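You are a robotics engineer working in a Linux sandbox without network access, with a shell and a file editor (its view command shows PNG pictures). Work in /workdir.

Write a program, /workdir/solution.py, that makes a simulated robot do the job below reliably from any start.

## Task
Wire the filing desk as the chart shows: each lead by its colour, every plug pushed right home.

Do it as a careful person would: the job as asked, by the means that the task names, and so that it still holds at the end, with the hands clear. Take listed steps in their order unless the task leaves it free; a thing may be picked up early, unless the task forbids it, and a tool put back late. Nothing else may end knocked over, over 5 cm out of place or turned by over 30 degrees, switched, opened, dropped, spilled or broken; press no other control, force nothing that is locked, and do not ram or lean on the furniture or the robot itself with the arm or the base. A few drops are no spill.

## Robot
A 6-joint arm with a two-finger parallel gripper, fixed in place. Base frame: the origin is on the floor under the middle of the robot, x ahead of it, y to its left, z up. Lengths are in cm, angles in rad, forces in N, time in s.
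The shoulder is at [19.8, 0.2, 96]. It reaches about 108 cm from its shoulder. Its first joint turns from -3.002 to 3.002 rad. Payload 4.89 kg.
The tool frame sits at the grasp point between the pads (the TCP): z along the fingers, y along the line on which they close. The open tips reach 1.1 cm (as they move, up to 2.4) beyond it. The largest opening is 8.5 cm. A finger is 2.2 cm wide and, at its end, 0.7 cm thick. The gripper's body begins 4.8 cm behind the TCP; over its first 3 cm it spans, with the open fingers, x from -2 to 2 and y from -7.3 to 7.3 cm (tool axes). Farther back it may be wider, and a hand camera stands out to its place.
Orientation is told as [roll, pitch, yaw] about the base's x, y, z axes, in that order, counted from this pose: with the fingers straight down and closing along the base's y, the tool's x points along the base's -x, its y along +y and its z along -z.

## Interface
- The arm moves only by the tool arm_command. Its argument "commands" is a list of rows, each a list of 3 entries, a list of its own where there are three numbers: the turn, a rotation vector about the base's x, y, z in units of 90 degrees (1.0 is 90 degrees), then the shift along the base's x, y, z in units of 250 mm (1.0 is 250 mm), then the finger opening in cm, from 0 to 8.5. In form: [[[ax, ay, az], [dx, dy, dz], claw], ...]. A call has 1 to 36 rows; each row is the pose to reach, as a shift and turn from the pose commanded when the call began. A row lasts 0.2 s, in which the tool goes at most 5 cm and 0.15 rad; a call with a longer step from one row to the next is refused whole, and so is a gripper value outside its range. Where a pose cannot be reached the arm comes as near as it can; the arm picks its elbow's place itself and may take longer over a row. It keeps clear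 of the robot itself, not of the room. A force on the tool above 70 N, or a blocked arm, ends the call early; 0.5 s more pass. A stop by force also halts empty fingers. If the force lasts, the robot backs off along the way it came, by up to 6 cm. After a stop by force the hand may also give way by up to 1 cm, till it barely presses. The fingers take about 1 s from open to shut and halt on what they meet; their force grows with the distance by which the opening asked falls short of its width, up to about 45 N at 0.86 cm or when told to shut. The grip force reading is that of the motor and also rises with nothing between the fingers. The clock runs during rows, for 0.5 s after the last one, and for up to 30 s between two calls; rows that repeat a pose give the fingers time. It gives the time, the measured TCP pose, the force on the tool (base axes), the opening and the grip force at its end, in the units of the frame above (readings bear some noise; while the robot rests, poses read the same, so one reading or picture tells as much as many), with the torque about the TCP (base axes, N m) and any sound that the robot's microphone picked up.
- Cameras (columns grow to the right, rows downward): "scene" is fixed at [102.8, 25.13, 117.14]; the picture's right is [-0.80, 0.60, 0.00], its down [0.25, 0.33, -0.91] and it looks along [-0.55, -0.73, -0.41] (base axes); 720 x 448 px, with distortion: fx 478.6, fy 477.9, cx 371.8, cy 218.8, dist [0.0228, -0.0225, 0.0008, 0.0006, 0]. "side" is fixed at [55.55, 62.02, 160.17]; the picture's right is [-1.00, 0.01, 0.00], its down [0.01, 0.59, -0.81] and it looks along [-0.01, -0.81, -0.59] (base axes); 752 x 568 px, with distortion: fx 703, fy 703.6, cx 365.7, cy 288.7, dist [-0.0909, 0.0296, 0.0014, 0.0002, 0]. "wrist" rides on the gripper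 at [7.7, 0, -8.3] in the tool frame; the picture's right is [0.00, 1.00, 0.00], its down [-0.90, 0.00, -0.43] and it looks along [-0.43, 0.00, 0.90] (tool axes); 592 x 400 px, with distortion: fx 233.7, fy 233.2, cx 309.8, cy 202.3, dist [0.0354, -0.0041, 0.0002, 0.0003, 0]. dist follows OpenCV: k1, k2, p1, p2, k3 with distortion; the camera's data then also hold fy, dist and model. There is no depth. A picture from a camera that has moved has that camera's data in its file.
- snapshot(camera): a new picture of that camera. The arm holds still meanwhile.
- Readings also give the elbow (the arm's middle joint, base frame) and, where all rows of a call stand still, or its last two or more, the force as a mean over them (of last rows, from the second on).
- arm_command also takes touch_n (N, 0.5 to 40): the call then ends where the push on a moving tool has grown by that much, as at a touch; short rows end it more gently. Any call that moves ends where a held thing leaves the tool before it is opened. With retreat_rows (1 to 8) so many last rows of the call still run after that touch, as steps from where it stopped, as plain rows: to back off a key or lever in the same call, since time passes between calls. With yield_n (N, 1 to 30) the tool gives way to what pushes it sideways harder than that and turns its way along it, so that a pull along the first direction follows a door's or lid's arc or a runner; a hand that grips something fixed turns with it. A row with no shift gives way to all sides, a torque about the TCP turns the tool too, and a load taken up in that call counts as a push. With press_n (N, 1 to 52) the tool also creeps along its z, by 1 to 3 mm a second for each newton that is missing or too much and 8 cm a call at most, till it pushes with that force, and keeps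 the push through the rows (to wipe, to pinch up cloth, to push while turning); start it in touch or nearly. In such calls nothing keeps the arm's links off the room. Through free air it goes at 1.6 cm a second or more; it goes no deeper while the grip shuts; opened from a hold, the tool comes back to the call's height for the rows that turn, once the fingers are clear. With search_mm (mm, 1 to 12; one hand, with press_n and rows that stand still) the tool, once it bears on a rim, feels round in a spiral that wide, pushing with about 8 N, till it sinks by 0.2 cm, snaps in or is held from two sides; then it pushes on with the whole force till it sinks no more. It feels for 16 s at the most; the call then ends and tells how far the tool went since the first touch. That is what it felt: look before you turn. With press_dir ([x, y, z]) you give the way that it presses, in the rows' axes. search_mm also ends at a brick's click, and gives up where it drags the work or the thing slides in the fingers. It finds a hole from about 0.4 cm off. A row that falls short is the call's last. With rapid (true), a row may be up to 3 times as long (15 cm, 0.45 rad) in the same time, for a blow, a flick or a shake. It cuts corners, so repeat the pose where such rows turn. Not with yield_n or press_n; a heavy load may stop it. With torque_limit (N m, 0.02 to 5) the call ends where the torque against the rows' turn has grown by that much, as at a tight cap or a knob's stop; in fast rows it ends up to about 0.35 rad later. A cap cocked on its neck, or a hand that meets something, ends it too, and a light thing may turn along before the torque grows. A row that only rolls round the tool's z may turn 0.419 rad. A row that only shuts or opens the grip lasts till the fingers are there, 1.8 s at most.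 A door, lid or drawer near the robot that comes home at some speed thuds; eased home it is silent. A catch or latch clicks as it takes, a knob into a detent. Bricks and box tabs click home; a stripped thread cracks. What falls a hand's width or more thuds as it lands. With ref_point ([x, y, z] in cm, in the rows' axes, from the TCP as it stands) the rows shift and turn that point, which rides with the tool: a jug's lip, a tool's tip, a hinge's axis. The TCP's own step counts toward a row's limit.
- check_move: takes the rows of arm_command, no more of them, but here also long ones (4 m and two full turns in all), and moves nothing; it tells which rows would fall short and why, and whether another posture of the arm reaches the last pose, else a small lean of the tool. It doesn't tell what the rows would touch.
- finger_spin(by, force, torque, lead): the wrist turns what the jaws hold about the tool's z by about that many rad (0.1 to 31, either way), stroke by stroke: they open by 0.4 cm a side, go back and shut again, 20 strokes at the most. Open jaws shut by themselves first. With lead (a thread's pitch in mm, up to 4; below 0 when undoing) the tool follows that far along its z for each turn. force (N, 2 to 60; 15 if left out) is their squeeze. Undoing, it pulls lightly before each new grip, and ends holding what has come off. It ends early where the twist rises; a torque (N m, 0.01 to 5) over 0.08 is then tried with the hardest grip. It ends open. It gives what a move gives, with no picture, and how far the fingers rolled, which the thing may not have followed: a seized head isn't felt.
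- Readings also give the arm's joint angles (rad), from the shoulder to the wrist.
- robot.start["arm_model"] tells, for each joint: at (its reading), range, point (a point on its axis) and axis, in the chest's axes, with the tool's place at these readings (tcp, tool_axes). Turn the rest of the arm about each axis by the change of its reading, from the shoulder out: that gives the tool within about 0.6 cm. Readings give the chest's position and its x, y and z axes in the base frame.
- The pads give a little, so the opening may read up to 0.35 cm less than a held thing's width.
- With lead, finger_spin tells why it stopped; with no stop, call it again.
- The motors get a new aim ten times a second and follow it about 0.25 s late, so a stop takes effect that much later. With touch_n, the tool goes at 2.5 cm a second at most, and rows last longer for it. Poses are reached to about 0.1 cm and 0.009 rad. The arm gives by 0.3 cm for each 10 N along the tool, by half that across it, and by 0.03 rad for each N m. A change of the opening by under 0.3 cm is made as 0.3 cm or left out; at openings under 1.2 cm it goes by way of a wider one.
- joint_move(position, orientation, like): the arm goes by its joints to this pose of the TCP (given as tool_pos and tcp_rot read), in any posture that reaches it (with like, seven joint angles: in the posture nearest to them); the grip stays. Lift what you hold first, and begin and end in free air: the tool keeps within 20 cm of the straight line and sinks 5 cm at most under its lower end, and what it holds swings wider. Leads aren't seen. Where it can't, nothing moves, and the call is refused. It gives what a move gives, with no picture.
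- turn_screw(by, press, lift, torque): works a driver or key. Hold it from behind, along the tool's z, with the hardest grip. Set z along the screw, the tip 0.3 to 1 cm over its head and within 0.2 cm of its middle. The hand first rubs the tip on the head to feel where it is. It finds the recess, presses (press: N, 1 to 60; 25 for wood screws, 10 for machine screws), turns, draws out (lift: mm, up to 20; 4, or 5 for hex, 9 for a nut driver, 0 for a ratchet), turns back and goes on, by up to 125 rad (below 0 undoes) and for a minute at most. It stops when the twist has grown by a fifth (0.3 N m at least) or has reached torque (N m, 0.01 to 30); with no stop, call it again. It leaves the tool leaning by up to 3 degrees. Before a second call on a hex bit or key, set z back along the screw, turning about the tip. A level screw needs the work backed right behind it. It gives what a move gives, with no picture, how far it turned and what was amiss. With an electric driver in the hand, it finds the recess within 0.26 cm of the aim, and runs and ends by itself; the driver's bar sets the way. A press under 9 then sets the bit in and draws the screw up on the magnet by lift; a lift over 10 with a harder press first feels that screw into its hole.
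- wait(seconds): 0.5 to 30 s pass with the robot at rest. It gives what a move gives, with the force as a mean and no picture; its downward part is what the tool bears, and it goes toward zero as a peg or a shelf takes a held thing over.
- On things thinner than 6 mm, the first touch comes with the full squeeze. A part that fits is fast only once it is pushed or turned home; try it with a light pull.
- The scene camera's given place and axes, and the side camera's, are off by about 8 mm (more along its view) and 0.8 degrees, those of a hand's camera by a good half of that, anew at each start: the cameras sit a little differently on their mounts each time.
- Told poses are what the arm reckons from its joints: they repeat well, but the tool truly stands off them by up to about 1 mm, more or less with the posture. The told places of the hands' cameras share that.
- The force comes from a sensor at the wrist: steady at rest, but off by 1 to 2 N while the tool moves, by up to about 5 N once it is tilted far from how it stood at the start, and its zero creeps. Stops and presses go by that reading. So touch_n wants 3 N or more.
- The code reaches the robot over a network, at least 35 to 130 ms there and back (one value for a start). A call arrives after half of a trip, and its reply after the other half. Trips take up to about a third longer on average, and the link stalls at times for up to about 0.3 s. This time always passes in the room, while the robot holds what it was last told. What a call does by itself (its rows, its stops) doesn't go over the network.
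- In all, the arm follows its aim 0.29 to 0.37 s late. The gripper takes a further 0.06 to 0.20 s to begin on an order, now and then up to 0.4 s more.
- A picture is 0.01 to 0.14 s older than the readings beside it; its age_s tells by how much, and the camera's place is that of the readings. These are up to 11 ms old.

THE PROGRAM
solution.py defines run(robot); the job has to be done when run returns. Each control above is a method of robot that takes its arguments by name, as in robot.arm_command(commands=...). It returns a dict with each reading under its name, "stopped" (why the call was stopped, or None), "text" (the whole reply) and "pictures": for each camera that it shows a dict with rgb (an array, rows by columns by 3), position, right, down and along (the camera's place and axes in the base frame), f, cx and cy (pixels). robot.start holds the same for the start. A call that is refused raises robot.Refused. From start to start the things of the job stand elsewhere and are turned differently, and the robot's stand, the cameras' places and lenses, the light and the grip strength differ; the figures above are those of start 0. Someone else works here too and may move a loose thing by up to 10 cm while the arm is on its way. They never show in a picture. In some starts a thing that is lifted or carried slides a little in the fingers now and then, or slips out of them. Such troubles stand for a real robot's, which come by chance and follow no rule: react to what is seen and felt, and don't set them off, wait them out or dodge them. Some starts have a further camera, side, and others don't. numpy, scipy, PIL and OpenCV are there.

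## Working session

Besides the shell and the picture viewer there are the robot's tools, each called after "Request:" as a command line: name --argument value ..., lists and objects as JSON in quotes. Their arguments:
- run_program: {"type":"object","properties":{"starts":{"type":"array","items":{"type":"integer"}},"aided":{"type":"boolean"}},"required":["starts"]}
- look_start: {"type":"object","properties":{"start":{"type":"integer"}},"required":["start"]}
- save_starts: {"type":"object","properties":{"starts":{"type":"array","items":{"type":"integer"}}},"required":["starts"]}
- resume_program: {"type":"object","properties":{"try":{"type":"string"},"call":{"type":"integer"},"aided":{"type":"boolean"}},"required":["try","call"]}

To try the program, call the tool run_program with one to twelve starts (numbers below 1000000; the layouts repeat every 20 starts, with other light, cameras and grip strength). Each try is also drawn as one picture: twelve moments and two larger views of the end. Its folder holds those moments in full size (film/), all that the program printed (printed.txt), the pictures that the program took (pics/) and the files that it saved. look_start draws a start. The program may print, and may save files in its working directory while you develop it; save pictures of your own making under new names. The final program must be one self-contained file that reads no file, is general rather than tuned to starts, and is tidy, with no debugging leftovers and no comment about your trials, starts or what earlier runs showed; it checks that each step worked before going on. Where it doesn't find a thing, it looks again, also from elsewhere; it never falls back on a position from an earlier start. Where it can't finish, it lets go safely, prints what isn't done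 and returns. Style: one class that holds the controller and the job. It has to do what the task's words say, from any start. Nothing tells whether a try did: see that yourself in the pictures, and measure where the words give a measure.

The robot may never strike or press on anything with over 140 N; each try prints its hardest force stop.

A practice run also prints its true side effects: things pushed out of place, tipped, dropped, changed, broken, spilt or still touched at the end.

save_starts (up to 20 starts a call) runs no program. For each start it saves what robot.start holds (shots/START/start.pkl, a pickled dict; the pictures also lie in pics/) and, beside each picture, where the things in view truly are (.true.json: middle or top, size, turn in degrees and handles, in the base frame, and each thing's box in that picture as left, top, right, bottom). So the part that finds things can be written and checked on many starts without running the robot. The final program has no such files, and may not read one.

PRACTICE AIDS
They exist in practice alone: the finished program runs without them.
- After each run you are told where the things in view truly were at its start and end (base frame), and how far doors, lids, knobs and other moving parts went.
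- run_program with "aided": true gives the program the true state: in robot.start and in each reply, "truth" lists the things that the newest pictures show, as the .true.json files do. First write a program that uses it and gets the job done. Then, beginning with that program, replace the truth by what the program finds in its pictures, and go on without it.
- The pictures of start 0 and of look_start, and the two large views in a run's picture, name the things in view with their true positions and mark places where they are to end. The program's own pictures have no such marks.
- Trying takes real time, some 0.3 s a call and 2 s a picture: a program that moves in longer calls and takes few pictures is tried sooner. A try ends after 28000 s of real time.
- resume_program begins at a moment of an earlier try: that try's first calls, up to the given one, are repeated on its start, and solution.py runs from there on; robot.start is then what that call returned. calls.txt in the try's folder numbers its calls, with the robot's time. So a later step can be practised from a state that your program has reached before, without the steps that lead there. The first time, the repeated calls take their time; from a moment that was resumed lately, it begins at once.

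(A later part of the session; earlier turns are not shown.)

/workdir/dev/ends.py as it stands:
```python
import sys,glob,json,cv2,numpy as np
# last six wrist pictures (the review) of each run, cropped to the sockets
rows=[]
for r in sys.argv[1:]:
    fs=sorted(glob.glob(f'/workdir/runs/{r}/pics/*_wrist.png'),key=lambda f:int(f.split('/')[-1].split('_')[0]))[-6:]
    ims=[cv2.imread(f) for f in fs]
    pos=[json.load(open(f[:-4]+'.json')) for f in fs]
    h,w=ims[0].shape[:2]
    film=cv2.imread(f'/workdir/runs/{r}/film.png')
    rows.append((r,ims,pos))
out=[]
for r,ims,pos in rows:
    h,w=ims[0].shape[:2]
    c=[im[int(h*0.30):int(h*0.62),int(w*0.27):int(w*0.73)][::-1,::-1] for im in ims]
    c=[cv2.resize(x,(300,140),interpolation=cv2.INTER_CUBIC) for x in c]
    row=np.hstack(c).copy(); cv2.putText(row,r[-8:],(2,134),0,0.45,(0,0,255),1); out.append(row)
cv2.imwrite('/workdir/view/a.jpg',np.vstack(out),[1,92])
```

Request:
run_program --starts '[402,403,404,405,406,407,408,409,410,411,412,413]'

```text
start 402: the program ran to its end; ended at 865 s after 637 calls; force stops 0; side effects: none; picture: runs/031_start402/film.png
truly, at the start (base frame, cm): green lead middle [24.0, 77.2, 72.8]; green plug middle [27.1, 86.4, 73.0], turned -38.0 degrees; green plug middle [32.2, 82.4, 73.0], turned -38.0 degrees; purple lead middle [11.9, 89.5, 72.8]; purple plug middle [20.1, 93.8, 73.0], turned -78.0 degrees; purple plug middle [21.1, 88.9, 73.0], turned -78.0 degrees; white lead middle [33.5, 68.4, 72.8]; white plug middle [36.1, 77.5, 73.0], turned -33.0 degrees; white plug middle [40.7, 74.5, 73.0], turned -33.0 degrees; yellow lead middle [52.6, 31.9, 72.4]; yellow plug middle [49.8, 45.9, 73.1], turned -28.0 degrees; yellow plug middle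 [65.7, 37.4, 73.1], turned -28.0 degrees; red lead middle [46.4, 47.1, 72.8]; red plug middle [48.0, 56.0, 73.1], turned -23.0 degrees; red plug middle [52.8, 54.0, 73.1], turned -23.0 degrees; black lead middle [41.5, 59.4, 72.8]
truly, at the end (base frame, cm): green lead middle [28.5, 78.9, 74.9]; green plug middle [26.2, 91.5, 76.3], turned -45.0 degrees; green plug middle [41.0, 76.7, 76.3], turned -45.0 degrees; purple lead middle [28.1, 78.2, 75.0]; purple plug middle [32.2, 85.5, 76.3], turned -45.0 degrees; purple plug middle [37.6, 80.1, 76.3], turned -45.0 degrees; white lead middle [44.7, 61.9, 74.7]; white plug middle [44.4, 73.3, 76.3], turned -45.0 degrees; white plug middle [56.1, 61.6, 76.3], turned -45.0 degrees; yellow lead middle [57.3, 49.5, 74.9]; yellow plug middle [51.4, 66.6, 76.3], turned -44.0 degrees; yellow plug middle [74.8, 43.2, 76.3], turned -45.0 degrees; red lead middle [59.4, 47.1, 74.4]; red plug middle [59.9, 57.9, 76.3], turned -45.0 degrees; red plug middle [70.3, 47.4, 76.3], turned -46.0 degrees; black lead middle [50.6, 56.2, 74.6]

start 403: the program ran to its end; ended at 816 s after 571 calls; force stops 0; side effects: none; picture: runs/031_start403/film.png
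truly, at the start (base frame, cm): green lead middle [13.3, 67.2, 72.8]; green plug middle [18.9, 75.2, 73.0], turned -54.0 degrees; green plug middle [22.7, 70.0, 73.0], turned -54.0 degrees; purple lead middle [-1.0, 78.5, 72.8]; purple plug middle [6.1, 84.3, 73.0], turned -67.0 degrees; purple plug middle [8.1, 79.7, 73.0], turned -67.0 degrees; white lead middle [19.3, 57.6, 72.8]; white plug middle [24.3, 65.5, 73.0], turned -49.0 degrees; white plug middle [27.9, 61.4, 73.0], turned -49.0 degrees; yellow lead middle [38.0, 22.5, 72.2]; yellow plug middle [41.4, 36.3, 73.1], turned -53.0 degrees; yellow plug middle [52.3, 21.9, 73.1], turned -53.0 degrees; red lead middle [37.5, 43.0, 72.8]; red plug middle [42.0, 51.1, 73.1], turned -45.0 degrees; red plug middle [45.6, 47.4, 73.1], turned -45.0 degrees; black lead middle [24.0, 49.0, 72.8]
truly, at the end (base frame, cm): green lead middle [17.9, 68.3, 74.9]; green plug middle [15.7, 80.9, 76.3], turned -45.0 degrees; green plug middle [30.4, 66.1, 76.3], turned -45.0 degrees; purple lead middle [18.3, 66.0, 74.8]; purple plug middle [21.7, 74.8, 76.3], turned -45.0 degrees; purple plug middle [27.0, 69.5, 76.3], turned -45.0 degrees; white lead middle [34.1, 51.2, 74.7]; white plug middle [33.8, 62.7, 76.3], turned -45.0 degrees; white plug middle [45.6, 50.9, 76.3], turned -45.0 degrees; yellow lead middle [46.7, 38.8, 74.9]; yellow plug middle [40.8, 56.0, 76.3], turned -44.0 degrees; yellow plug middle [64.2, 32.5, 76.3], turned -45.0 degrees; red lead middle [48.9, 36.4, 74.4]; red plug middle [49.3, 47.3, 76.3], turned -45.0 degrees; red plug middle [59.7, 36.8, 76.3], turned -46.0 degrees; black lead middle [40.0, 45.5, 74.6]

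start 404: the program ran to its end; ended at 860 s after 580 calls; force stops 0; side effects: none; picture: runs/031_start404/film.png
truly, at the start (base frame, cm): green lead middle [65.3, -13.8, 72.9]; green plug middle [75.0, -16.1, 73.0], turned -119.0 degrees; green plug middle [71.5, -20.7, 73.1], turned -117.0 degrees; purple lead middle [72.1, 0.2, 72.7]; purple plug middle [75.9, -8.3, 73.0], turned -172.0 degrees; purple plug middle [70.9, -9.0, 73.0], turned -172.0 degrees; white lead middle [69.1, -19.5, 72.8]; white plug middle [76.4, -25.5, 73.0], turned -149.0 degrees; white plug middle [71.6, -28.3, 73.0], turned -143.0 degrees; yellow lead middle [32.5, -44.5, 72.8]; yellow plug middle [47.1, -41.1, 73.2], turned -113.0 degrees; yellow plug middle [38.0, -56.9, 73.1], turned -114.0 degrees; red lead middle [44.1, -38.7, 72.8]; red plug middle [51.5, -44.1, 73.1], turned -144.0 degrees; red plug middle [47.5, -47.4, 73.1], turned -141.0 degrees; black lead middle [51.5, -30.9, 72.8]
truly, at the end (base frame, cm): green lead middle [71.9, -21.5, 74.7]; green plug middle [84.4, -19.2, 76.3], turned -135.0 degrees; green plug middle [69.6, -34.0, 76.3], turned -135.0 degrees; purple lead middle [69.5, -22.0, 74.5]; purple plug middle [78.4, -25.2, 76.3], turned -135.0 degrees; purple plug middle [73.0, -30.6, 76.3], turned -135.0 degrees; white lead middle [55.2, -37.4, 74.4]; white plug middle [66.2, -37.4, 76.3], turned -135.0 degrees; white plug middle [54.5, -49.1, 76.3], turned -135.0 degrees; yellow lead middle [42.3, -50.4, 74.9]; yellow plug middle [59.6, -44.3, 76.3], turned -135.0 degrees; yellow plug middle [36.1, -67.8, 76.3], turned -135.0 degrees; red lead middle [40.1, -52.3, 74.4]; red plug middle [50.8, -52.8, 76.3], turned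 -135.0 degrees; red plug middle [40.4, -63.3, 76.3], turned -136.0 degrees; black lead middle [49.1, -43.6, 74.4]

start 405: the program ran to its end; ended at 911 s after 614 calls; force stops 0; side effects: none; picture: runs/031_start405/film.png
truly, at the start (base frame, cm): green lead middle [29.5, 64.9, 72.8]; green plug middle [31.5, 74.4, 73.0], turned -31.0 degrees; green plug middle [37.0, 71.1, 73.0], turned -31.0 degrees; purple lead middle [21.4, 80.4, 72.8]; purple plug middle [24.2, 89.2, 73.0], turned -34.0 degrees; purple plug middle [28.3, 86.4, 73.0], turned -34.0 degrees; white lead middle [34.2, 58.6, 72.8]; white plug middle [38.4, 67.0, 73.0], turned -43.0 degrees; white plug middle [42.4, 63.2, 73.0], turned -43.0 degrees; yellow lead middle [66.7, 29.2, 72.7]; yellow plug middle [67.1, 43.4, 73.1], turned -41.0 degrees; yellow plug middle [80.7, 31.7, 73.1], turned -41.0 degrees; red lead middle [46.5, 39.5, 72.7]; red plug middle [51.0, 47.5, 73.1], turned -45.0 degrees; red plug middle [54.6, 43.9, 73.1], turned -45.0 degrees; black lead middle [47.1, 52.3, 72.8]
truly, at the end (base frame, cm): green lead middle [35.6, 71.8, 74.9]; green plug middle [33.3, 84.4, 76.3], turned -45.0 degrees; green plug middle [48.1, 69.6, 76.3], turned -46.0 degrees; purple lead middle [36.0, 69.6, 74.6]; purple plug middle [39.3, 78.4, 76.2], turned -45.0 degrees; purple plug middle [44.7, 73.0, 76.3], turned -45.0 degrees; white lead middle [51.8, 54.7, 74.8]; white plug middle [51.5, 66.2, 76.3], turned -45.0 degrees; white plug middle [63.2, 54.5, 76.3], turned -45.0 degrees; yellow lead middle [64.7, 42.5, 74.1]; yellow plug middle [58.4, 59.6, 76.3], turned -45.0 degrees; yellow plug middle [81.9, 36.1, 76.3], turned -45.0 degrees; red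 lead middle [66.7, 39.8, 74.5]; red plug middle [66.9, 50.8, 76.3], turned -45.0 degrees; red plug middle [77.4, 40.4, 76.3], turned -45.0 degrees; black lead middle [57.7, 49.0, 74.8]

start 406: the program ran to its end; ended at 914 s after 635 calls; force stops 0; side effects: none; picture: runs/031_start406/film.png
truly, at the start (base frame, cm): green lead middle [28.9, 65.9, 72.8]; green plug middle [31.5, 75.3, 73.0], turned -35.0 degrees; green plug middle [36.8, 71.6, 73.0], turned -35.0 degrees; purple lead middle [19.6, 79.9, 72.8]; purple plug middle [27.7, 84.4, 73.0], turned -77.0 degrees; purple plug middle [28.8, 79.5, 73.0], turned -77.0 degrees; white lead middle [35.2, 59.5, 72.8]; white plug middle [40.6, 67.2, 73.0], turned -52.0 degrees; white plug middle [43.9, 62.8, 73.0], turned -52.0 degrees; yellow lead middle [65.4, 28.3, 72.8]; yellow plug middle [63.1, 42.3, 73.1], turned -29.0 degrees; yellow plug middle [78.7, 33.4, 73.2], turned -32.0 degrees; red lead middle [57.0, 43.9, 72.8]; red plug middle [58.4, 53.1, 73.1], turned -25.0 degrees; red plug middle [63.1, 50.9, 73.1], turned -25.0 degrees; black lead middle [46.8, 51.7, 72.8]
truly, at the end (base frame, cm): green lead middle [35.6, 71.8, 74.8]; green plug middle [33.3, 84.4, 76.3], turned -44.0 degrees; green plug middle [48.1, 69.6, 76.3], turned -45.0 degrees; purple lead middle [34.9, 71.2, 74.9]; purple plug middle [39.3, 78.4, 76.3], turned -45.0 degrees; purple plug middle [44.6, 73.0, 76.2], turned -47.0 degrees; white lead middle [51.8, 54.8, 74.8]; white plug middle [51.5, 66.2, 76.3], turned -45.0 degrees; white plug middle [63.2, 54.5, 76.3], turned -45.0 degrees; yellow lead middle [64.4, 42.4, 75.0]; yellow plug middle [58.4, 59.6, 76.3], turned -44.0 degrees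; yellow plug middle [81.9, 36.1, 76.3], turned -46.0 degrees; red lead middle [66.4, 40.2, 74.3]; red plug middle [66.9, 50.8, 76.3], turned -45.0 degrees; red plug middle [77.4, 40.4, 76.3], turned -45.0 degrees; black lead middle [57.7, 49.1, 74.7]

start 407: the program ran to its end; ended at 793 s after 567 calls; force stops 0; side effects: none; picture: runs/031_start407/film.png
truly, at the start (base frame, cm): green lead middle [22.6, 62.5, 72.9]; green plug middle [31.7, 66.5, 73.1], turned -83.0 degrees; green plug middle [31.7, 60.1, 73.0], turned -82.0 degrees; purple lead middle [21.0, 67.6, 72.8]; purple plug middle [22.2, 76.8, 73.0], turned -21.0 degrees; purple plug middle [26.6, 74.8, 73.0], turned -24.0 degrees; white lead middle [36.9, 55.3, 72.8]; white plug middle [43.1, 62.4, 73.0], turned -58.0 degrees; white plug middle [46.0, 57.7, 73.0], turned -58.0 degrees; yellow lead middle [57.3, 22.7, 72.7]; yellow plug middle [62.4, 36.0, 73.1], turned -60.0 degrees; yellow plug middle [71.4, 20.4, 73.1], turned -60.0 degrees; red lead middle [49.4, 35.3, 72.9]; red plug middle [55.2, 42.6, 73.1], turned -55.0 degrees; red plug middle [58.2, 38.4, 73.1], turned -54.0 degrees; black lead middle [48.5, 43.2, 72.8]
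truly, at the end (base frame, cm): green lead middle [35.6, 64.8, 74.8]; green plug middle [33.3, 77.3, 76.3], turned -45.0 degrees; green plug middle [48.1, 62.6, 76.3], turned -45.0 degrees; purple lead middle [36.0, 62.5, 74.7]; purple plug middle [39.3, 71.3, 76.3], turned -45.0 degrees; purple plug middle [44.7, 66.0, 76.3], turned -45.0 degrees; white lead middle [51.8, 47.7, 74.6]; white plug middle [51.5, 59.2, 76.3], turned -45.0 degrees; white plug middle [63.2, 47.4, 76.3], turned -46.0 degrees; yellow lead middle [64.4, 35.3, 74.9]; yellow plug middle [58.4, 52.5, 76.3], turned -45.0 degrees; yellow plug middle [81.9, 29.0, 76.3], turned -45.0 degrees; red lead middle [66.6, 32.8, 74.3]; red plug middle [66.9, 43.8, 76.3], turned -45.0 degrees; red plug middle [77.4, 33.3, 76.3], turned -45.0 degrees; black lead middle [57.7, 42.0, 74.6]

start 408: the program ran to its end; ended at 980 s after 696 calls; force stops 0; side effects: none; picture: runs/031_start408/film.png
truly, at the start (base frame, cm): green lead middle [17.2, 54.9, 72.7]; green plug middle [22.4, 63.2, 73.0], turned -51.0 degrees; green plug middle [26.4, 58.1, 73.0], turned -51.0 degrees; purple lead middle [14.8, 66.5, 72.8]; purple plug middle [18.7, 74.8, 73.0], turned -41.0 degrees; purple plug middle [22.5, 71.5, 73.0], turned -41.0 degrees; white lead middle [36.7, 48.6, 72.8]; white plug middle [39.9, 57.5, 73.0], turned -38.0 degrees; white plug middle [44.3, 54.1, 73.0], turned -38.0 degrees; yellow lead middle [55.5, 16.4, 72.6]; yellow plug middle [50.0, 29.5, 73.1], turned -17.0 degrees; yellow plug middle [67.3, 24.3, 73.1], turned -17.0 degrees; red lead middle [43.0, 36.3, 72.9]; red plug middle [49.7, 42.8, 73.1], turned -60.0 degrees; red plug middle [52.0, 38.2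, 73.1], turned -62.0 degrees; black lead middle [38.0, 39.9, 73.0]
truly, at the end (base frame, cm): green lead middle [28.3, 64.9, 75.2]; green plug middle [26.3, 77.3, 76.3], turned -45.0 degrees; green plug middle [41.0, 62.5, 76.3], turned -45.0 degrees; purple lead middle [28.9, 62.5, 74.5]; purple plug middle [32.3, 71.3, 76.3], turned -45.0 degrees; purple plug middle [37.6, 65.9, 76.3], turned -45.0 degrees; white lead middle [44.7, 47.7, 74.8]; white plug middle [44.4, 59.2, 76.3], turned -45.0 degrees; white plug middle [56.2, 47.4, 76.3], turned -45.0 degrees; yellow lead middle [57.5, 35.2, 75.0]; yellow plug middle [51.4, 52.5, 76.3], turned -44.0 degrees; yellow plug middle [74.8, 29.0, 76.3], turned -46.0 degrees; red lead middle [59.2, 33.1, 74.4]; red plug middle [59.9, 43.7, 76.3], turned -45.0 degrees; red plug middle [70.3, 33.3, 76.3], turned -46.0 degrees; black lead middle [51.1, 41.8, 74.5]

start 409: the program ran to its end; ended at 875 s after 585 calls; force stops 0; side effects: none; picture: runs/031_start409/film.png
truly, at the start (base frame, cm): green lead middle [17.6, 64.8, 72.8]; green plug middle [24.6, 71.5, 73.0], turned -66.0 degrees; green plug middle [27.3, 65.6, 73.0], turned -66.0 degrees; purple lead middle [14.2, 74.0, 72.8]; purple plug middle [16.1, 83.0, 73.0], turned -28.0 degrees; purple plug middle [20.5, 80.6, 73.0], turned -28.0 degrees; white lead middle [28.2, 61.2, 72.8]; white plug middle [34.0, 68.7, 73.0], turned -57.0 degrees; white plug middle [37.0, 64.0, 73.0], turned -57.0 degrees; yellow lead middle [54.0, 36.8, 72.8]; yellow plug middle [56.4, 50.4, 73.1], turned -47.0 degrees; yellow plug middle [68.8, 37.4, 73.1], turned -46.0 degrees; red lead middle [46.9, 37.3, 72.8]; red plug middle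 [46.5, 46.5, 73.1], turned -14.0 degrees; red plug middle [51.5, 45.4, 73.1], turned -14.0 degrees; black lead middle [41.5, 50.5, 72.8]
truly, at the end (base frame, cm): green lead middle [28.4, 72.0, 74.9]; green plug middle [26.2, 84.4, 76.3], turned -45.0 degrees; green plug middle [41.0, 69.6, 76.3], turned -45.0 degrees; purple lead middle [28.9, 69.6, 74.6]; purple plug middle [32.2, 78.4, 76.3], turned -45.0 degrees; purple plug middle [37.6, 73.0, 76.3], turned -45.0 degrees; white lead middle [44.8, 54.6, 74.9]; white plug middle [44.4, 66.2, 76.3], turned -45.0 degrees; white plug middle [56.2, 54.5, 76.3], turned -45.0 degrees; yellow lead middle [57.5, 42.7, 74.4]; yellow plug middle [51.4, 59.6, 76.3], turned -45.0 degrees; yellow plug middle [74.8, 36.1, 76.3], turned -45.0 degrees; red lead middle [59.6, 39.8, 74.4]; red plug middle [59.9, 50.8, 76.3], turned -45.0 degrees; red plug middle [70.3, 40.4, 76.3], turned -45.0 degrees; black lead middle [50.5, 49.1, 74.7]

start 410: the program ran to its end; ended at 804 s after 574 calls; force stops 0; side effects: none; picture: runs/031_start410/film.png
truly, at the start (base frame, cm): green lead middle [16.0, 64.0, 72.7]; green plug middle [21.3, 72.7, 73.0], turned -44.0 degrees; green plug middle [24.8, 67.1, 73.0], turned -47.0 degrees; purple lead middle [16.8, 77.9, 72.8]; purple plug middle [20.4, 86.3, 73.0], turned -39.0 degrees; purple plug middle [24.3, 83.1, 73.0], turned -39.0 degrees; white lead middle [26.9, 60.8, 72.8]; white plug middle [33.9, 67.1, 73.0], turned -61.0 degrees; white plug middle [36.1, 62.3, 73.0], turned -65.0 degrees; yellow lead middle [56.6, 31.6, 72.7]; yellow plug middle [59.8, 45.4, 73.1], turned -52.0 degrees; yellow plug middle [70.9, 31.2, 73.1], turned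 -52.0 degrees; red lead middle [44.0, 46.3, 72.8]; red plug middle [50.6, 52.6, 73.1], turned -60.0 degrees; red plug middle [53.1, 48.2, 73.1], turned -61.0 degrees; black lead middle [35.4, 52.0, 72.8]
truly, at the end (base frame, cm): green lead middle [28.6, 71.7, 75.2]; green plug middle [26.3, 84.4, 76.3], turned -45.0 degrees; green plug middle [41.0, 69.6, 76.3], turned -45.0 degrees; purple lead middle [28.9, 69.6, 74.5]; purple plug middle [32.3, 78.4, 76.3], turned -45.0 degrees; purple plug middle [37.6, 73.0, 76.3], turned -45.0 degrees; white lead middle [44.8, 54.7, 74.9]; white plug middle [44.4, 66.2, 76.3], turned -45.0 degrees; white plug middle [56.2, 54.5, 76.3], turned -45.0 degrees; yellow lead middle [57.7, 42.0, 74.5]; yellow plug middle [51.4, 59.5, 76.3], turned -44.0 degrees; yellow plug middle [74.9, 36.1, 76.3], turned -45.0 degrees; red lead middle [59.5, 39.9, 74.4]; red plug middle [59.9, 50.8, 76.3], turned -45.0 degrees; red plug middle [70.3, 40.4, 76.3], turned -46.0 degrees; black lead middle [50.6, 49.0, 74.7]

start 411: the program ran to its end; ended at 864 s after 594 calls; force stops 0; side effects: none; picture: runs/031_start411/film.png
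truly, at the start (base frame, cm): green lead middle [28.6, 67.1, 73.2]; green plug middle [36.9, 72.1, 73.0], turned -80.0 degrees; green plug middle [38.0, 65.7, 73.0], turned -80.0 degrees; purple lead middle [23.7, 58.1, 72.8]; purple plug middle [27.2, 66.6, 73.0], turned -38.0 degrees; purple plug middle [31.1, 63.5, 73.0], turned -38.0 degrees; white lead middle [37.5, 55.7, 72.8]; white plug middle [42.8, 63.4, 73.0], turned -52.0 degrees; white plug middle [46.2, 59.0, 73.0], turned -52.0 degrees; yellow lead middle [64.8, 21.1, 72.7]; yellow plug middle [64.7, 35.3, 73.1], turned -39.0 degrees; yellow plug middle [78.8, 24.1, 73.1], turned -39.0 degrees; red lead middle [56.6, 34.1, 72.8]; red plug middle [57.4, 43.4, 73.1], turned -21.0 degrees; red plug middle [62.3, 41.5, 73.1], turned -21.0 degrees; black lead middle [47.1, 43.6, 72.8]
truly, at the end (base frame, cm): green lead middle [35.6, 64.7, 74.9]; green plug middle [33.3, 77.3, 76.3], turned -45.0 degrees; green plug middle [48.1, 62.5, 76.3], turned -46.0 degrees; purple lead middle [36.1, 62.3, 74.9]; purple plug middle [39.3, 71.3, 76.3], turned -45.0 degrees; purple plug middle [44.7, 65.9, 76.3], turned -45.0 degrees; white lead middle [51.8, 47.7, 74.7]; white plug middle [51.5, 59.2, 76.3], turned -45.0 degrees; white plug middle [63.2, 47.4, 76.3], turned -45.0 degrees; yellow lead middle [64.4, 35.3, 74.9]; yellow plug middle [58.4, 52.5, 76.3], turned -45.0 degrees; yellow plug middle [81.9, 29.0, 76.3], turned -45.0 degrees; red lead middle [66.6, 32.9, 74.4]; red plug middle [66.9, 43.8, 76.3], turned -45.0 degrees; red plug middle [77.4, 33.3, 76.3], turned -45.0 degrees; black lead middle [57.7, 42.0, 74.6]

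start 412: the program ran to its end; ended at 876 s after 562 calls; force stops 0; side effects: none; picture: runs/031_start412/film.png
truly, at the start (base frame, cm): green lead middle [11.8, 70.1, 72.8]; green plug middle [19.2, 76.3, 73.0], turned -69.0 degrees; green plug middle [21.5, 70.3, 73.0], turned -69.0 degrees; purple lead middle [0.9, 71.6, 72.7]; purple plug middle [6.6, 78.9, 73.0], turned -54.0 degrees; purple plug middle [9.5, 74.8, 73.0], turned -54.0 degrees; white lead middle [22.5, 61.5, 72.8]; white plug middle [26.8, 69.8, 73.0], turned -44.0 degrees; white plug middle [30.7, 66.0, 73.0], turned -44.0 degrees; yellow lead middle [48.4, 29.4, 72.7]; yellow plug middle [50.2, 43.5, 73.1], turned -46.0 degrees; yellow plug middle [62.6, 30.5, 73.1], turned -46.0 degrees; red lead middle [37.9, 41.9, 72.8]; red plug middle [41.7, 50.3, 73.1], turned -40.0 degrees; red plug middle [45.6, 46.9, 73.1], turned -40.0 degrees; black lead middle [28.5, 54.1, 72.8]
truly, at the end (base frame, cm): green lead middle [21.4, 71.8, 74.9]; green plug middle [19.2, 84.4, 76.3], turned -45.0 degrees; green plug middle [33.9, 69.6, 76.3], turned -45.0 degrees; purple lead middle [22.0, 69.4, 74.7]; purple plug middle [25.2, 78.4, 76.3], turned -45.0 degrees; purple plug middle [30.5, 73.0, 76.3], turned -45.0 degrees; white lead middle [37.6, 54.7, 75.0]; white plug middle [37.4, 66.2, 76.3], turned -45.0 degrees; white plug middle [49.1, 54.5, 76.3], turned -45.0 degrees; yellow lead middle [50.3, 42.3, 74.8]; yellow plug middle [44.3, 59.6, 76.3], turned -45.0 degrees; yellow plug middle [67.8, 36.1, 76.3], turned -45.0 degrees; red lead middle [52.5, 39.9, 74.5]; red plug middle [52.8, 50.8, 76.3], turned -45.0 degrees; red plug middle [63.2, 40.4,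 76.3], turned -45.0 degrees; black lead middle [43.5, 49.0, 74.8]

start 413: the program ran to its end; ended at 895 s after 613 calls; force stops 0; side effects: none; picture: runs/031_start413/film.png
truly, at the start (base frame, cm): green lead middle [8.0, 67.7, 72.8]; green plug middle [10.8, 77.1, 73.0], turned -36.0 degrees; green plug middle [16.0, 73.2, 73.0], turned -36.0 degrees; purple lead middle [2.3, 78.5, 72.8]; purple plug middle [4.2, 87.5, 73.0], turned -28.0 degrees; purple plug middle [8.6, 85.2, 73.0], turned -28.0 degrees; white lead middle [20.3, 60.0, 72.8]; white plug middle [24.4, 68.4, 73.0], turned -43.0 degrees; white plug middle [28.4, 64.7, 73.0], turned -43.0 degrees; yellow lead middle [44.3, 35.1, 72.7]; yellow plug middle [45.7, 49.3, 73.1], turned -45.0 degrees; yellow plug middle [58.5, 36.6, 73.1], turned -45.0 degrees; red lead middle [28.6, 40.7, 73.0]; red plug middle [33.0, 49.0, 73.1], turned -44.0 degrees; red plug middle [36.7, 45.2, 73.1], turned -43.0 degrees; black lead middle [32.8, 46.3, 72.8]
truly, at the end (base frame, cm): green lead middle [14.4, 71.8, 74.9]; green plug middle [12.1, 84.4, 76.3], turned -45.0 degrees; green plug middle [26.9, 69.6, 76.3], turned -45.0 degrees; purple lead middle [14.8, 69.5, 74.7]; purple plug middle [18.1, 78.4, 76.3], turned -45.0 degrees; purple plug middle [23.5, 73.0, 76.3], turned -45.0 degrees; white lead middle [30.6, 54.8, 74.7]; white plug middle [30.3, 66.2, 76.3], turned -45.0 degrees; white plug middle [42.0, 54.5, 76.3], turned -45.0 degrees; yellow lead middle [43.2, 42.3, 74.9]; yellow plug middle [37.2, 59.6, 76.3], turned -44.0 degrees; yellow plug middle [60.7, 36.1, 76.3], turned -45.0 degrees; red lead middle [45.5, 39.8, 74.3]; red plug middle [45.7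, 50.8, 76.3], turned -45.0 degrees; red plug middle [56.2, 40.4, 76.3], turned -46.0 degrees; black lead middle [36.5, 49.1, 74.5]
```

```bash
cd /workdir && cmp solution.py dev/final_v2.py && cat runs/031_*/printed.txt | wc -c && python3 dev/ends.py 031_start40{2,3,4,5,6,7,8,9} 031_start41{0,1,2,3}
```

```text
0
```

View /workdir/view/a.jpg

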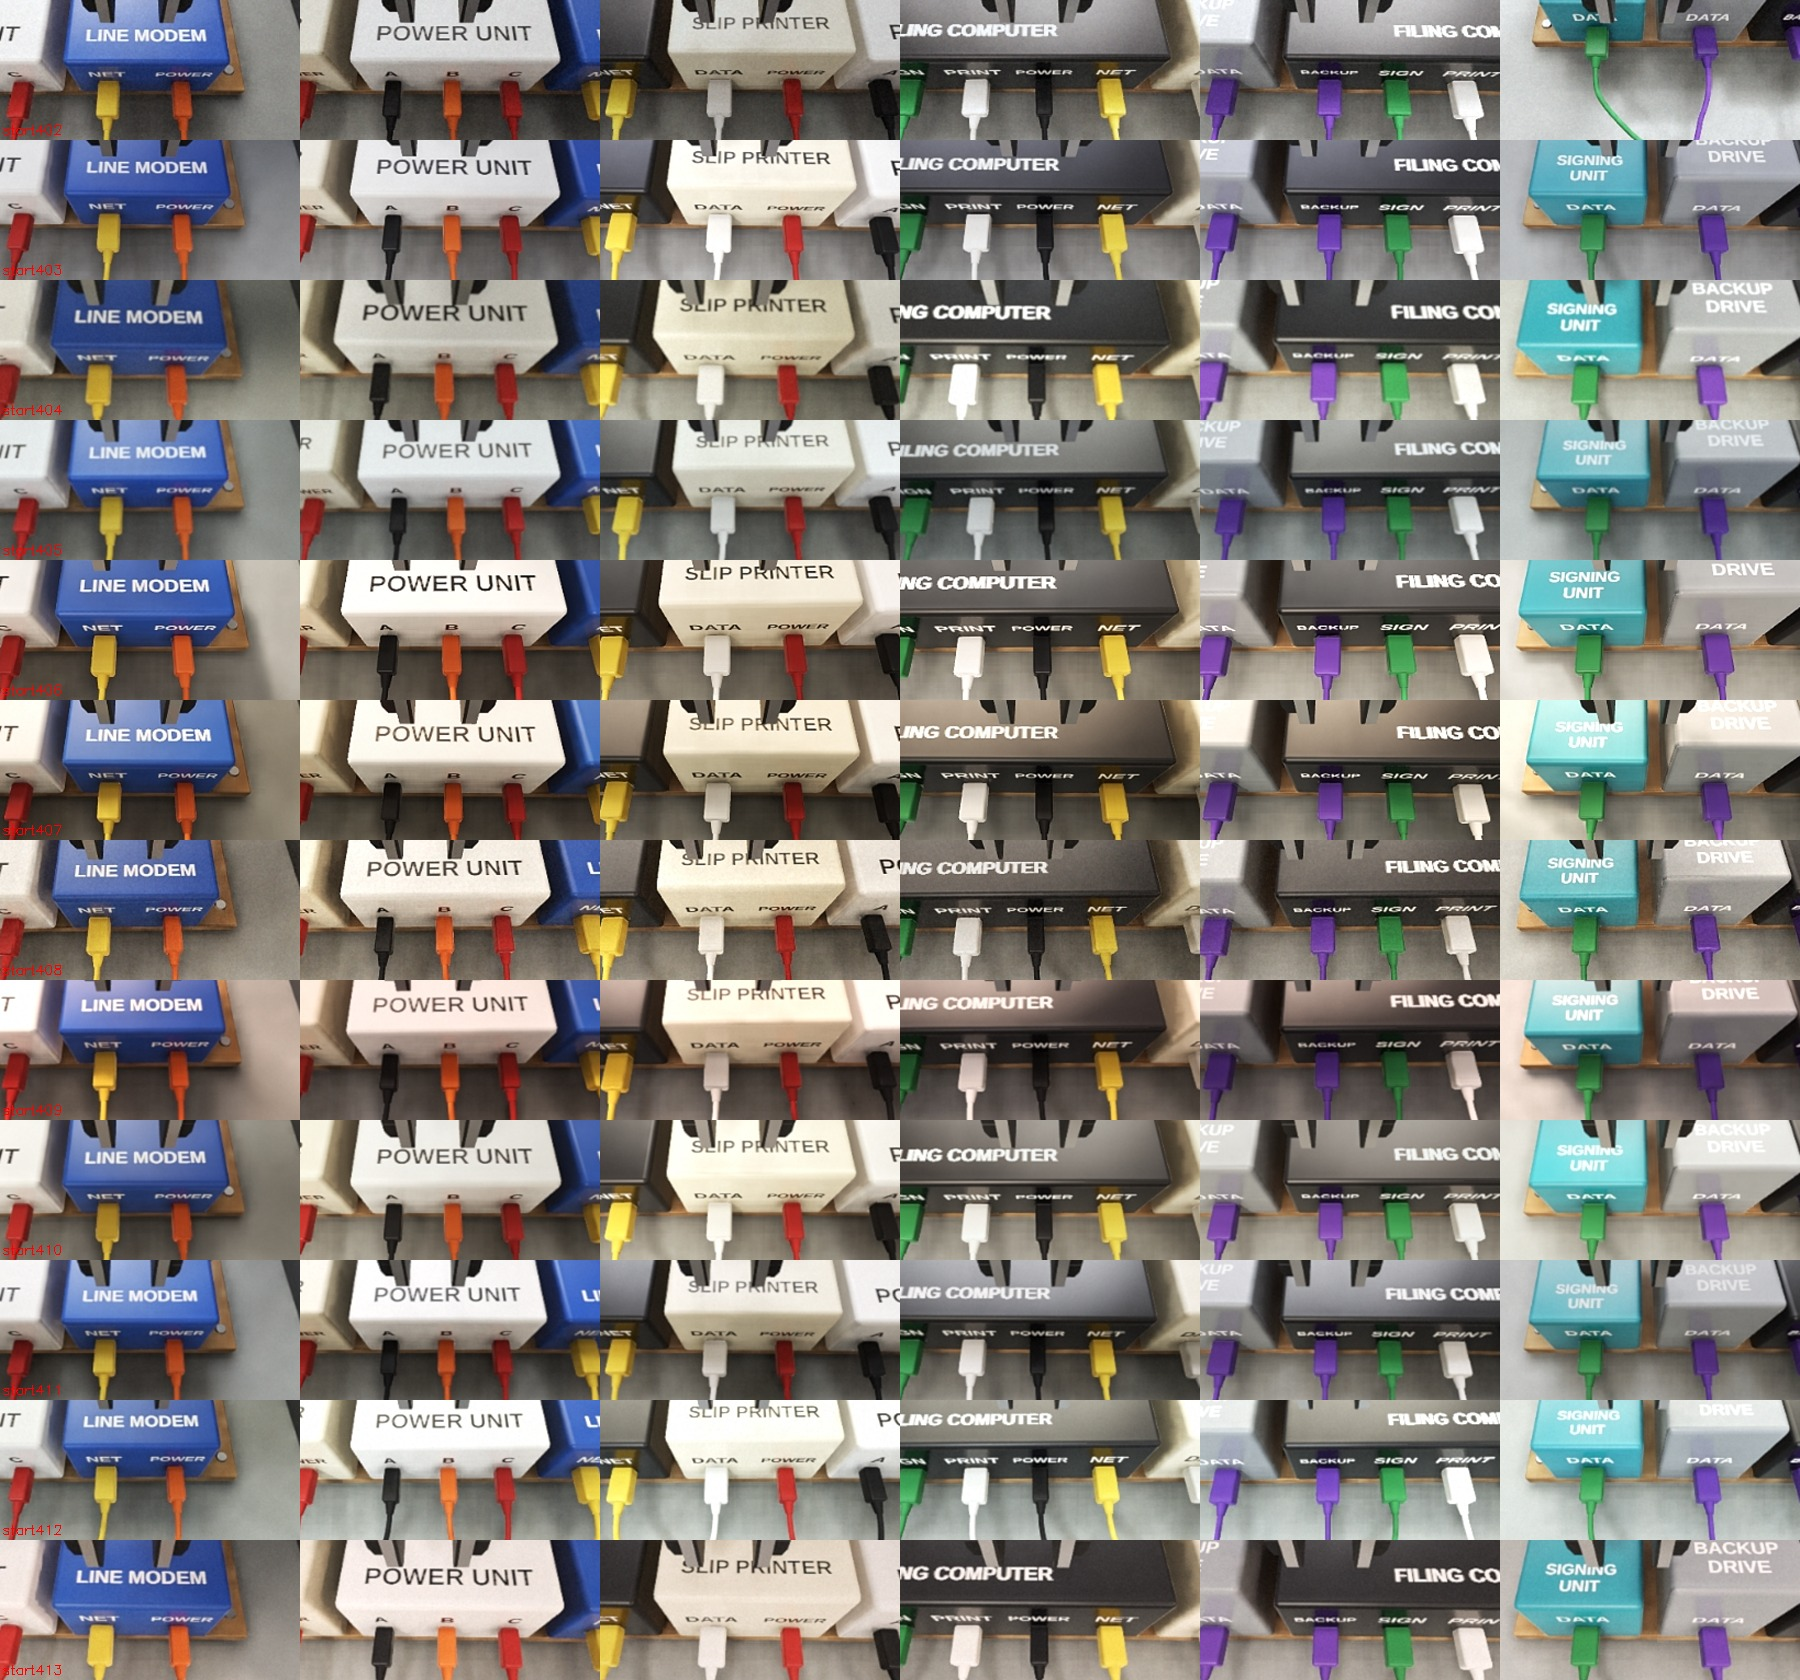

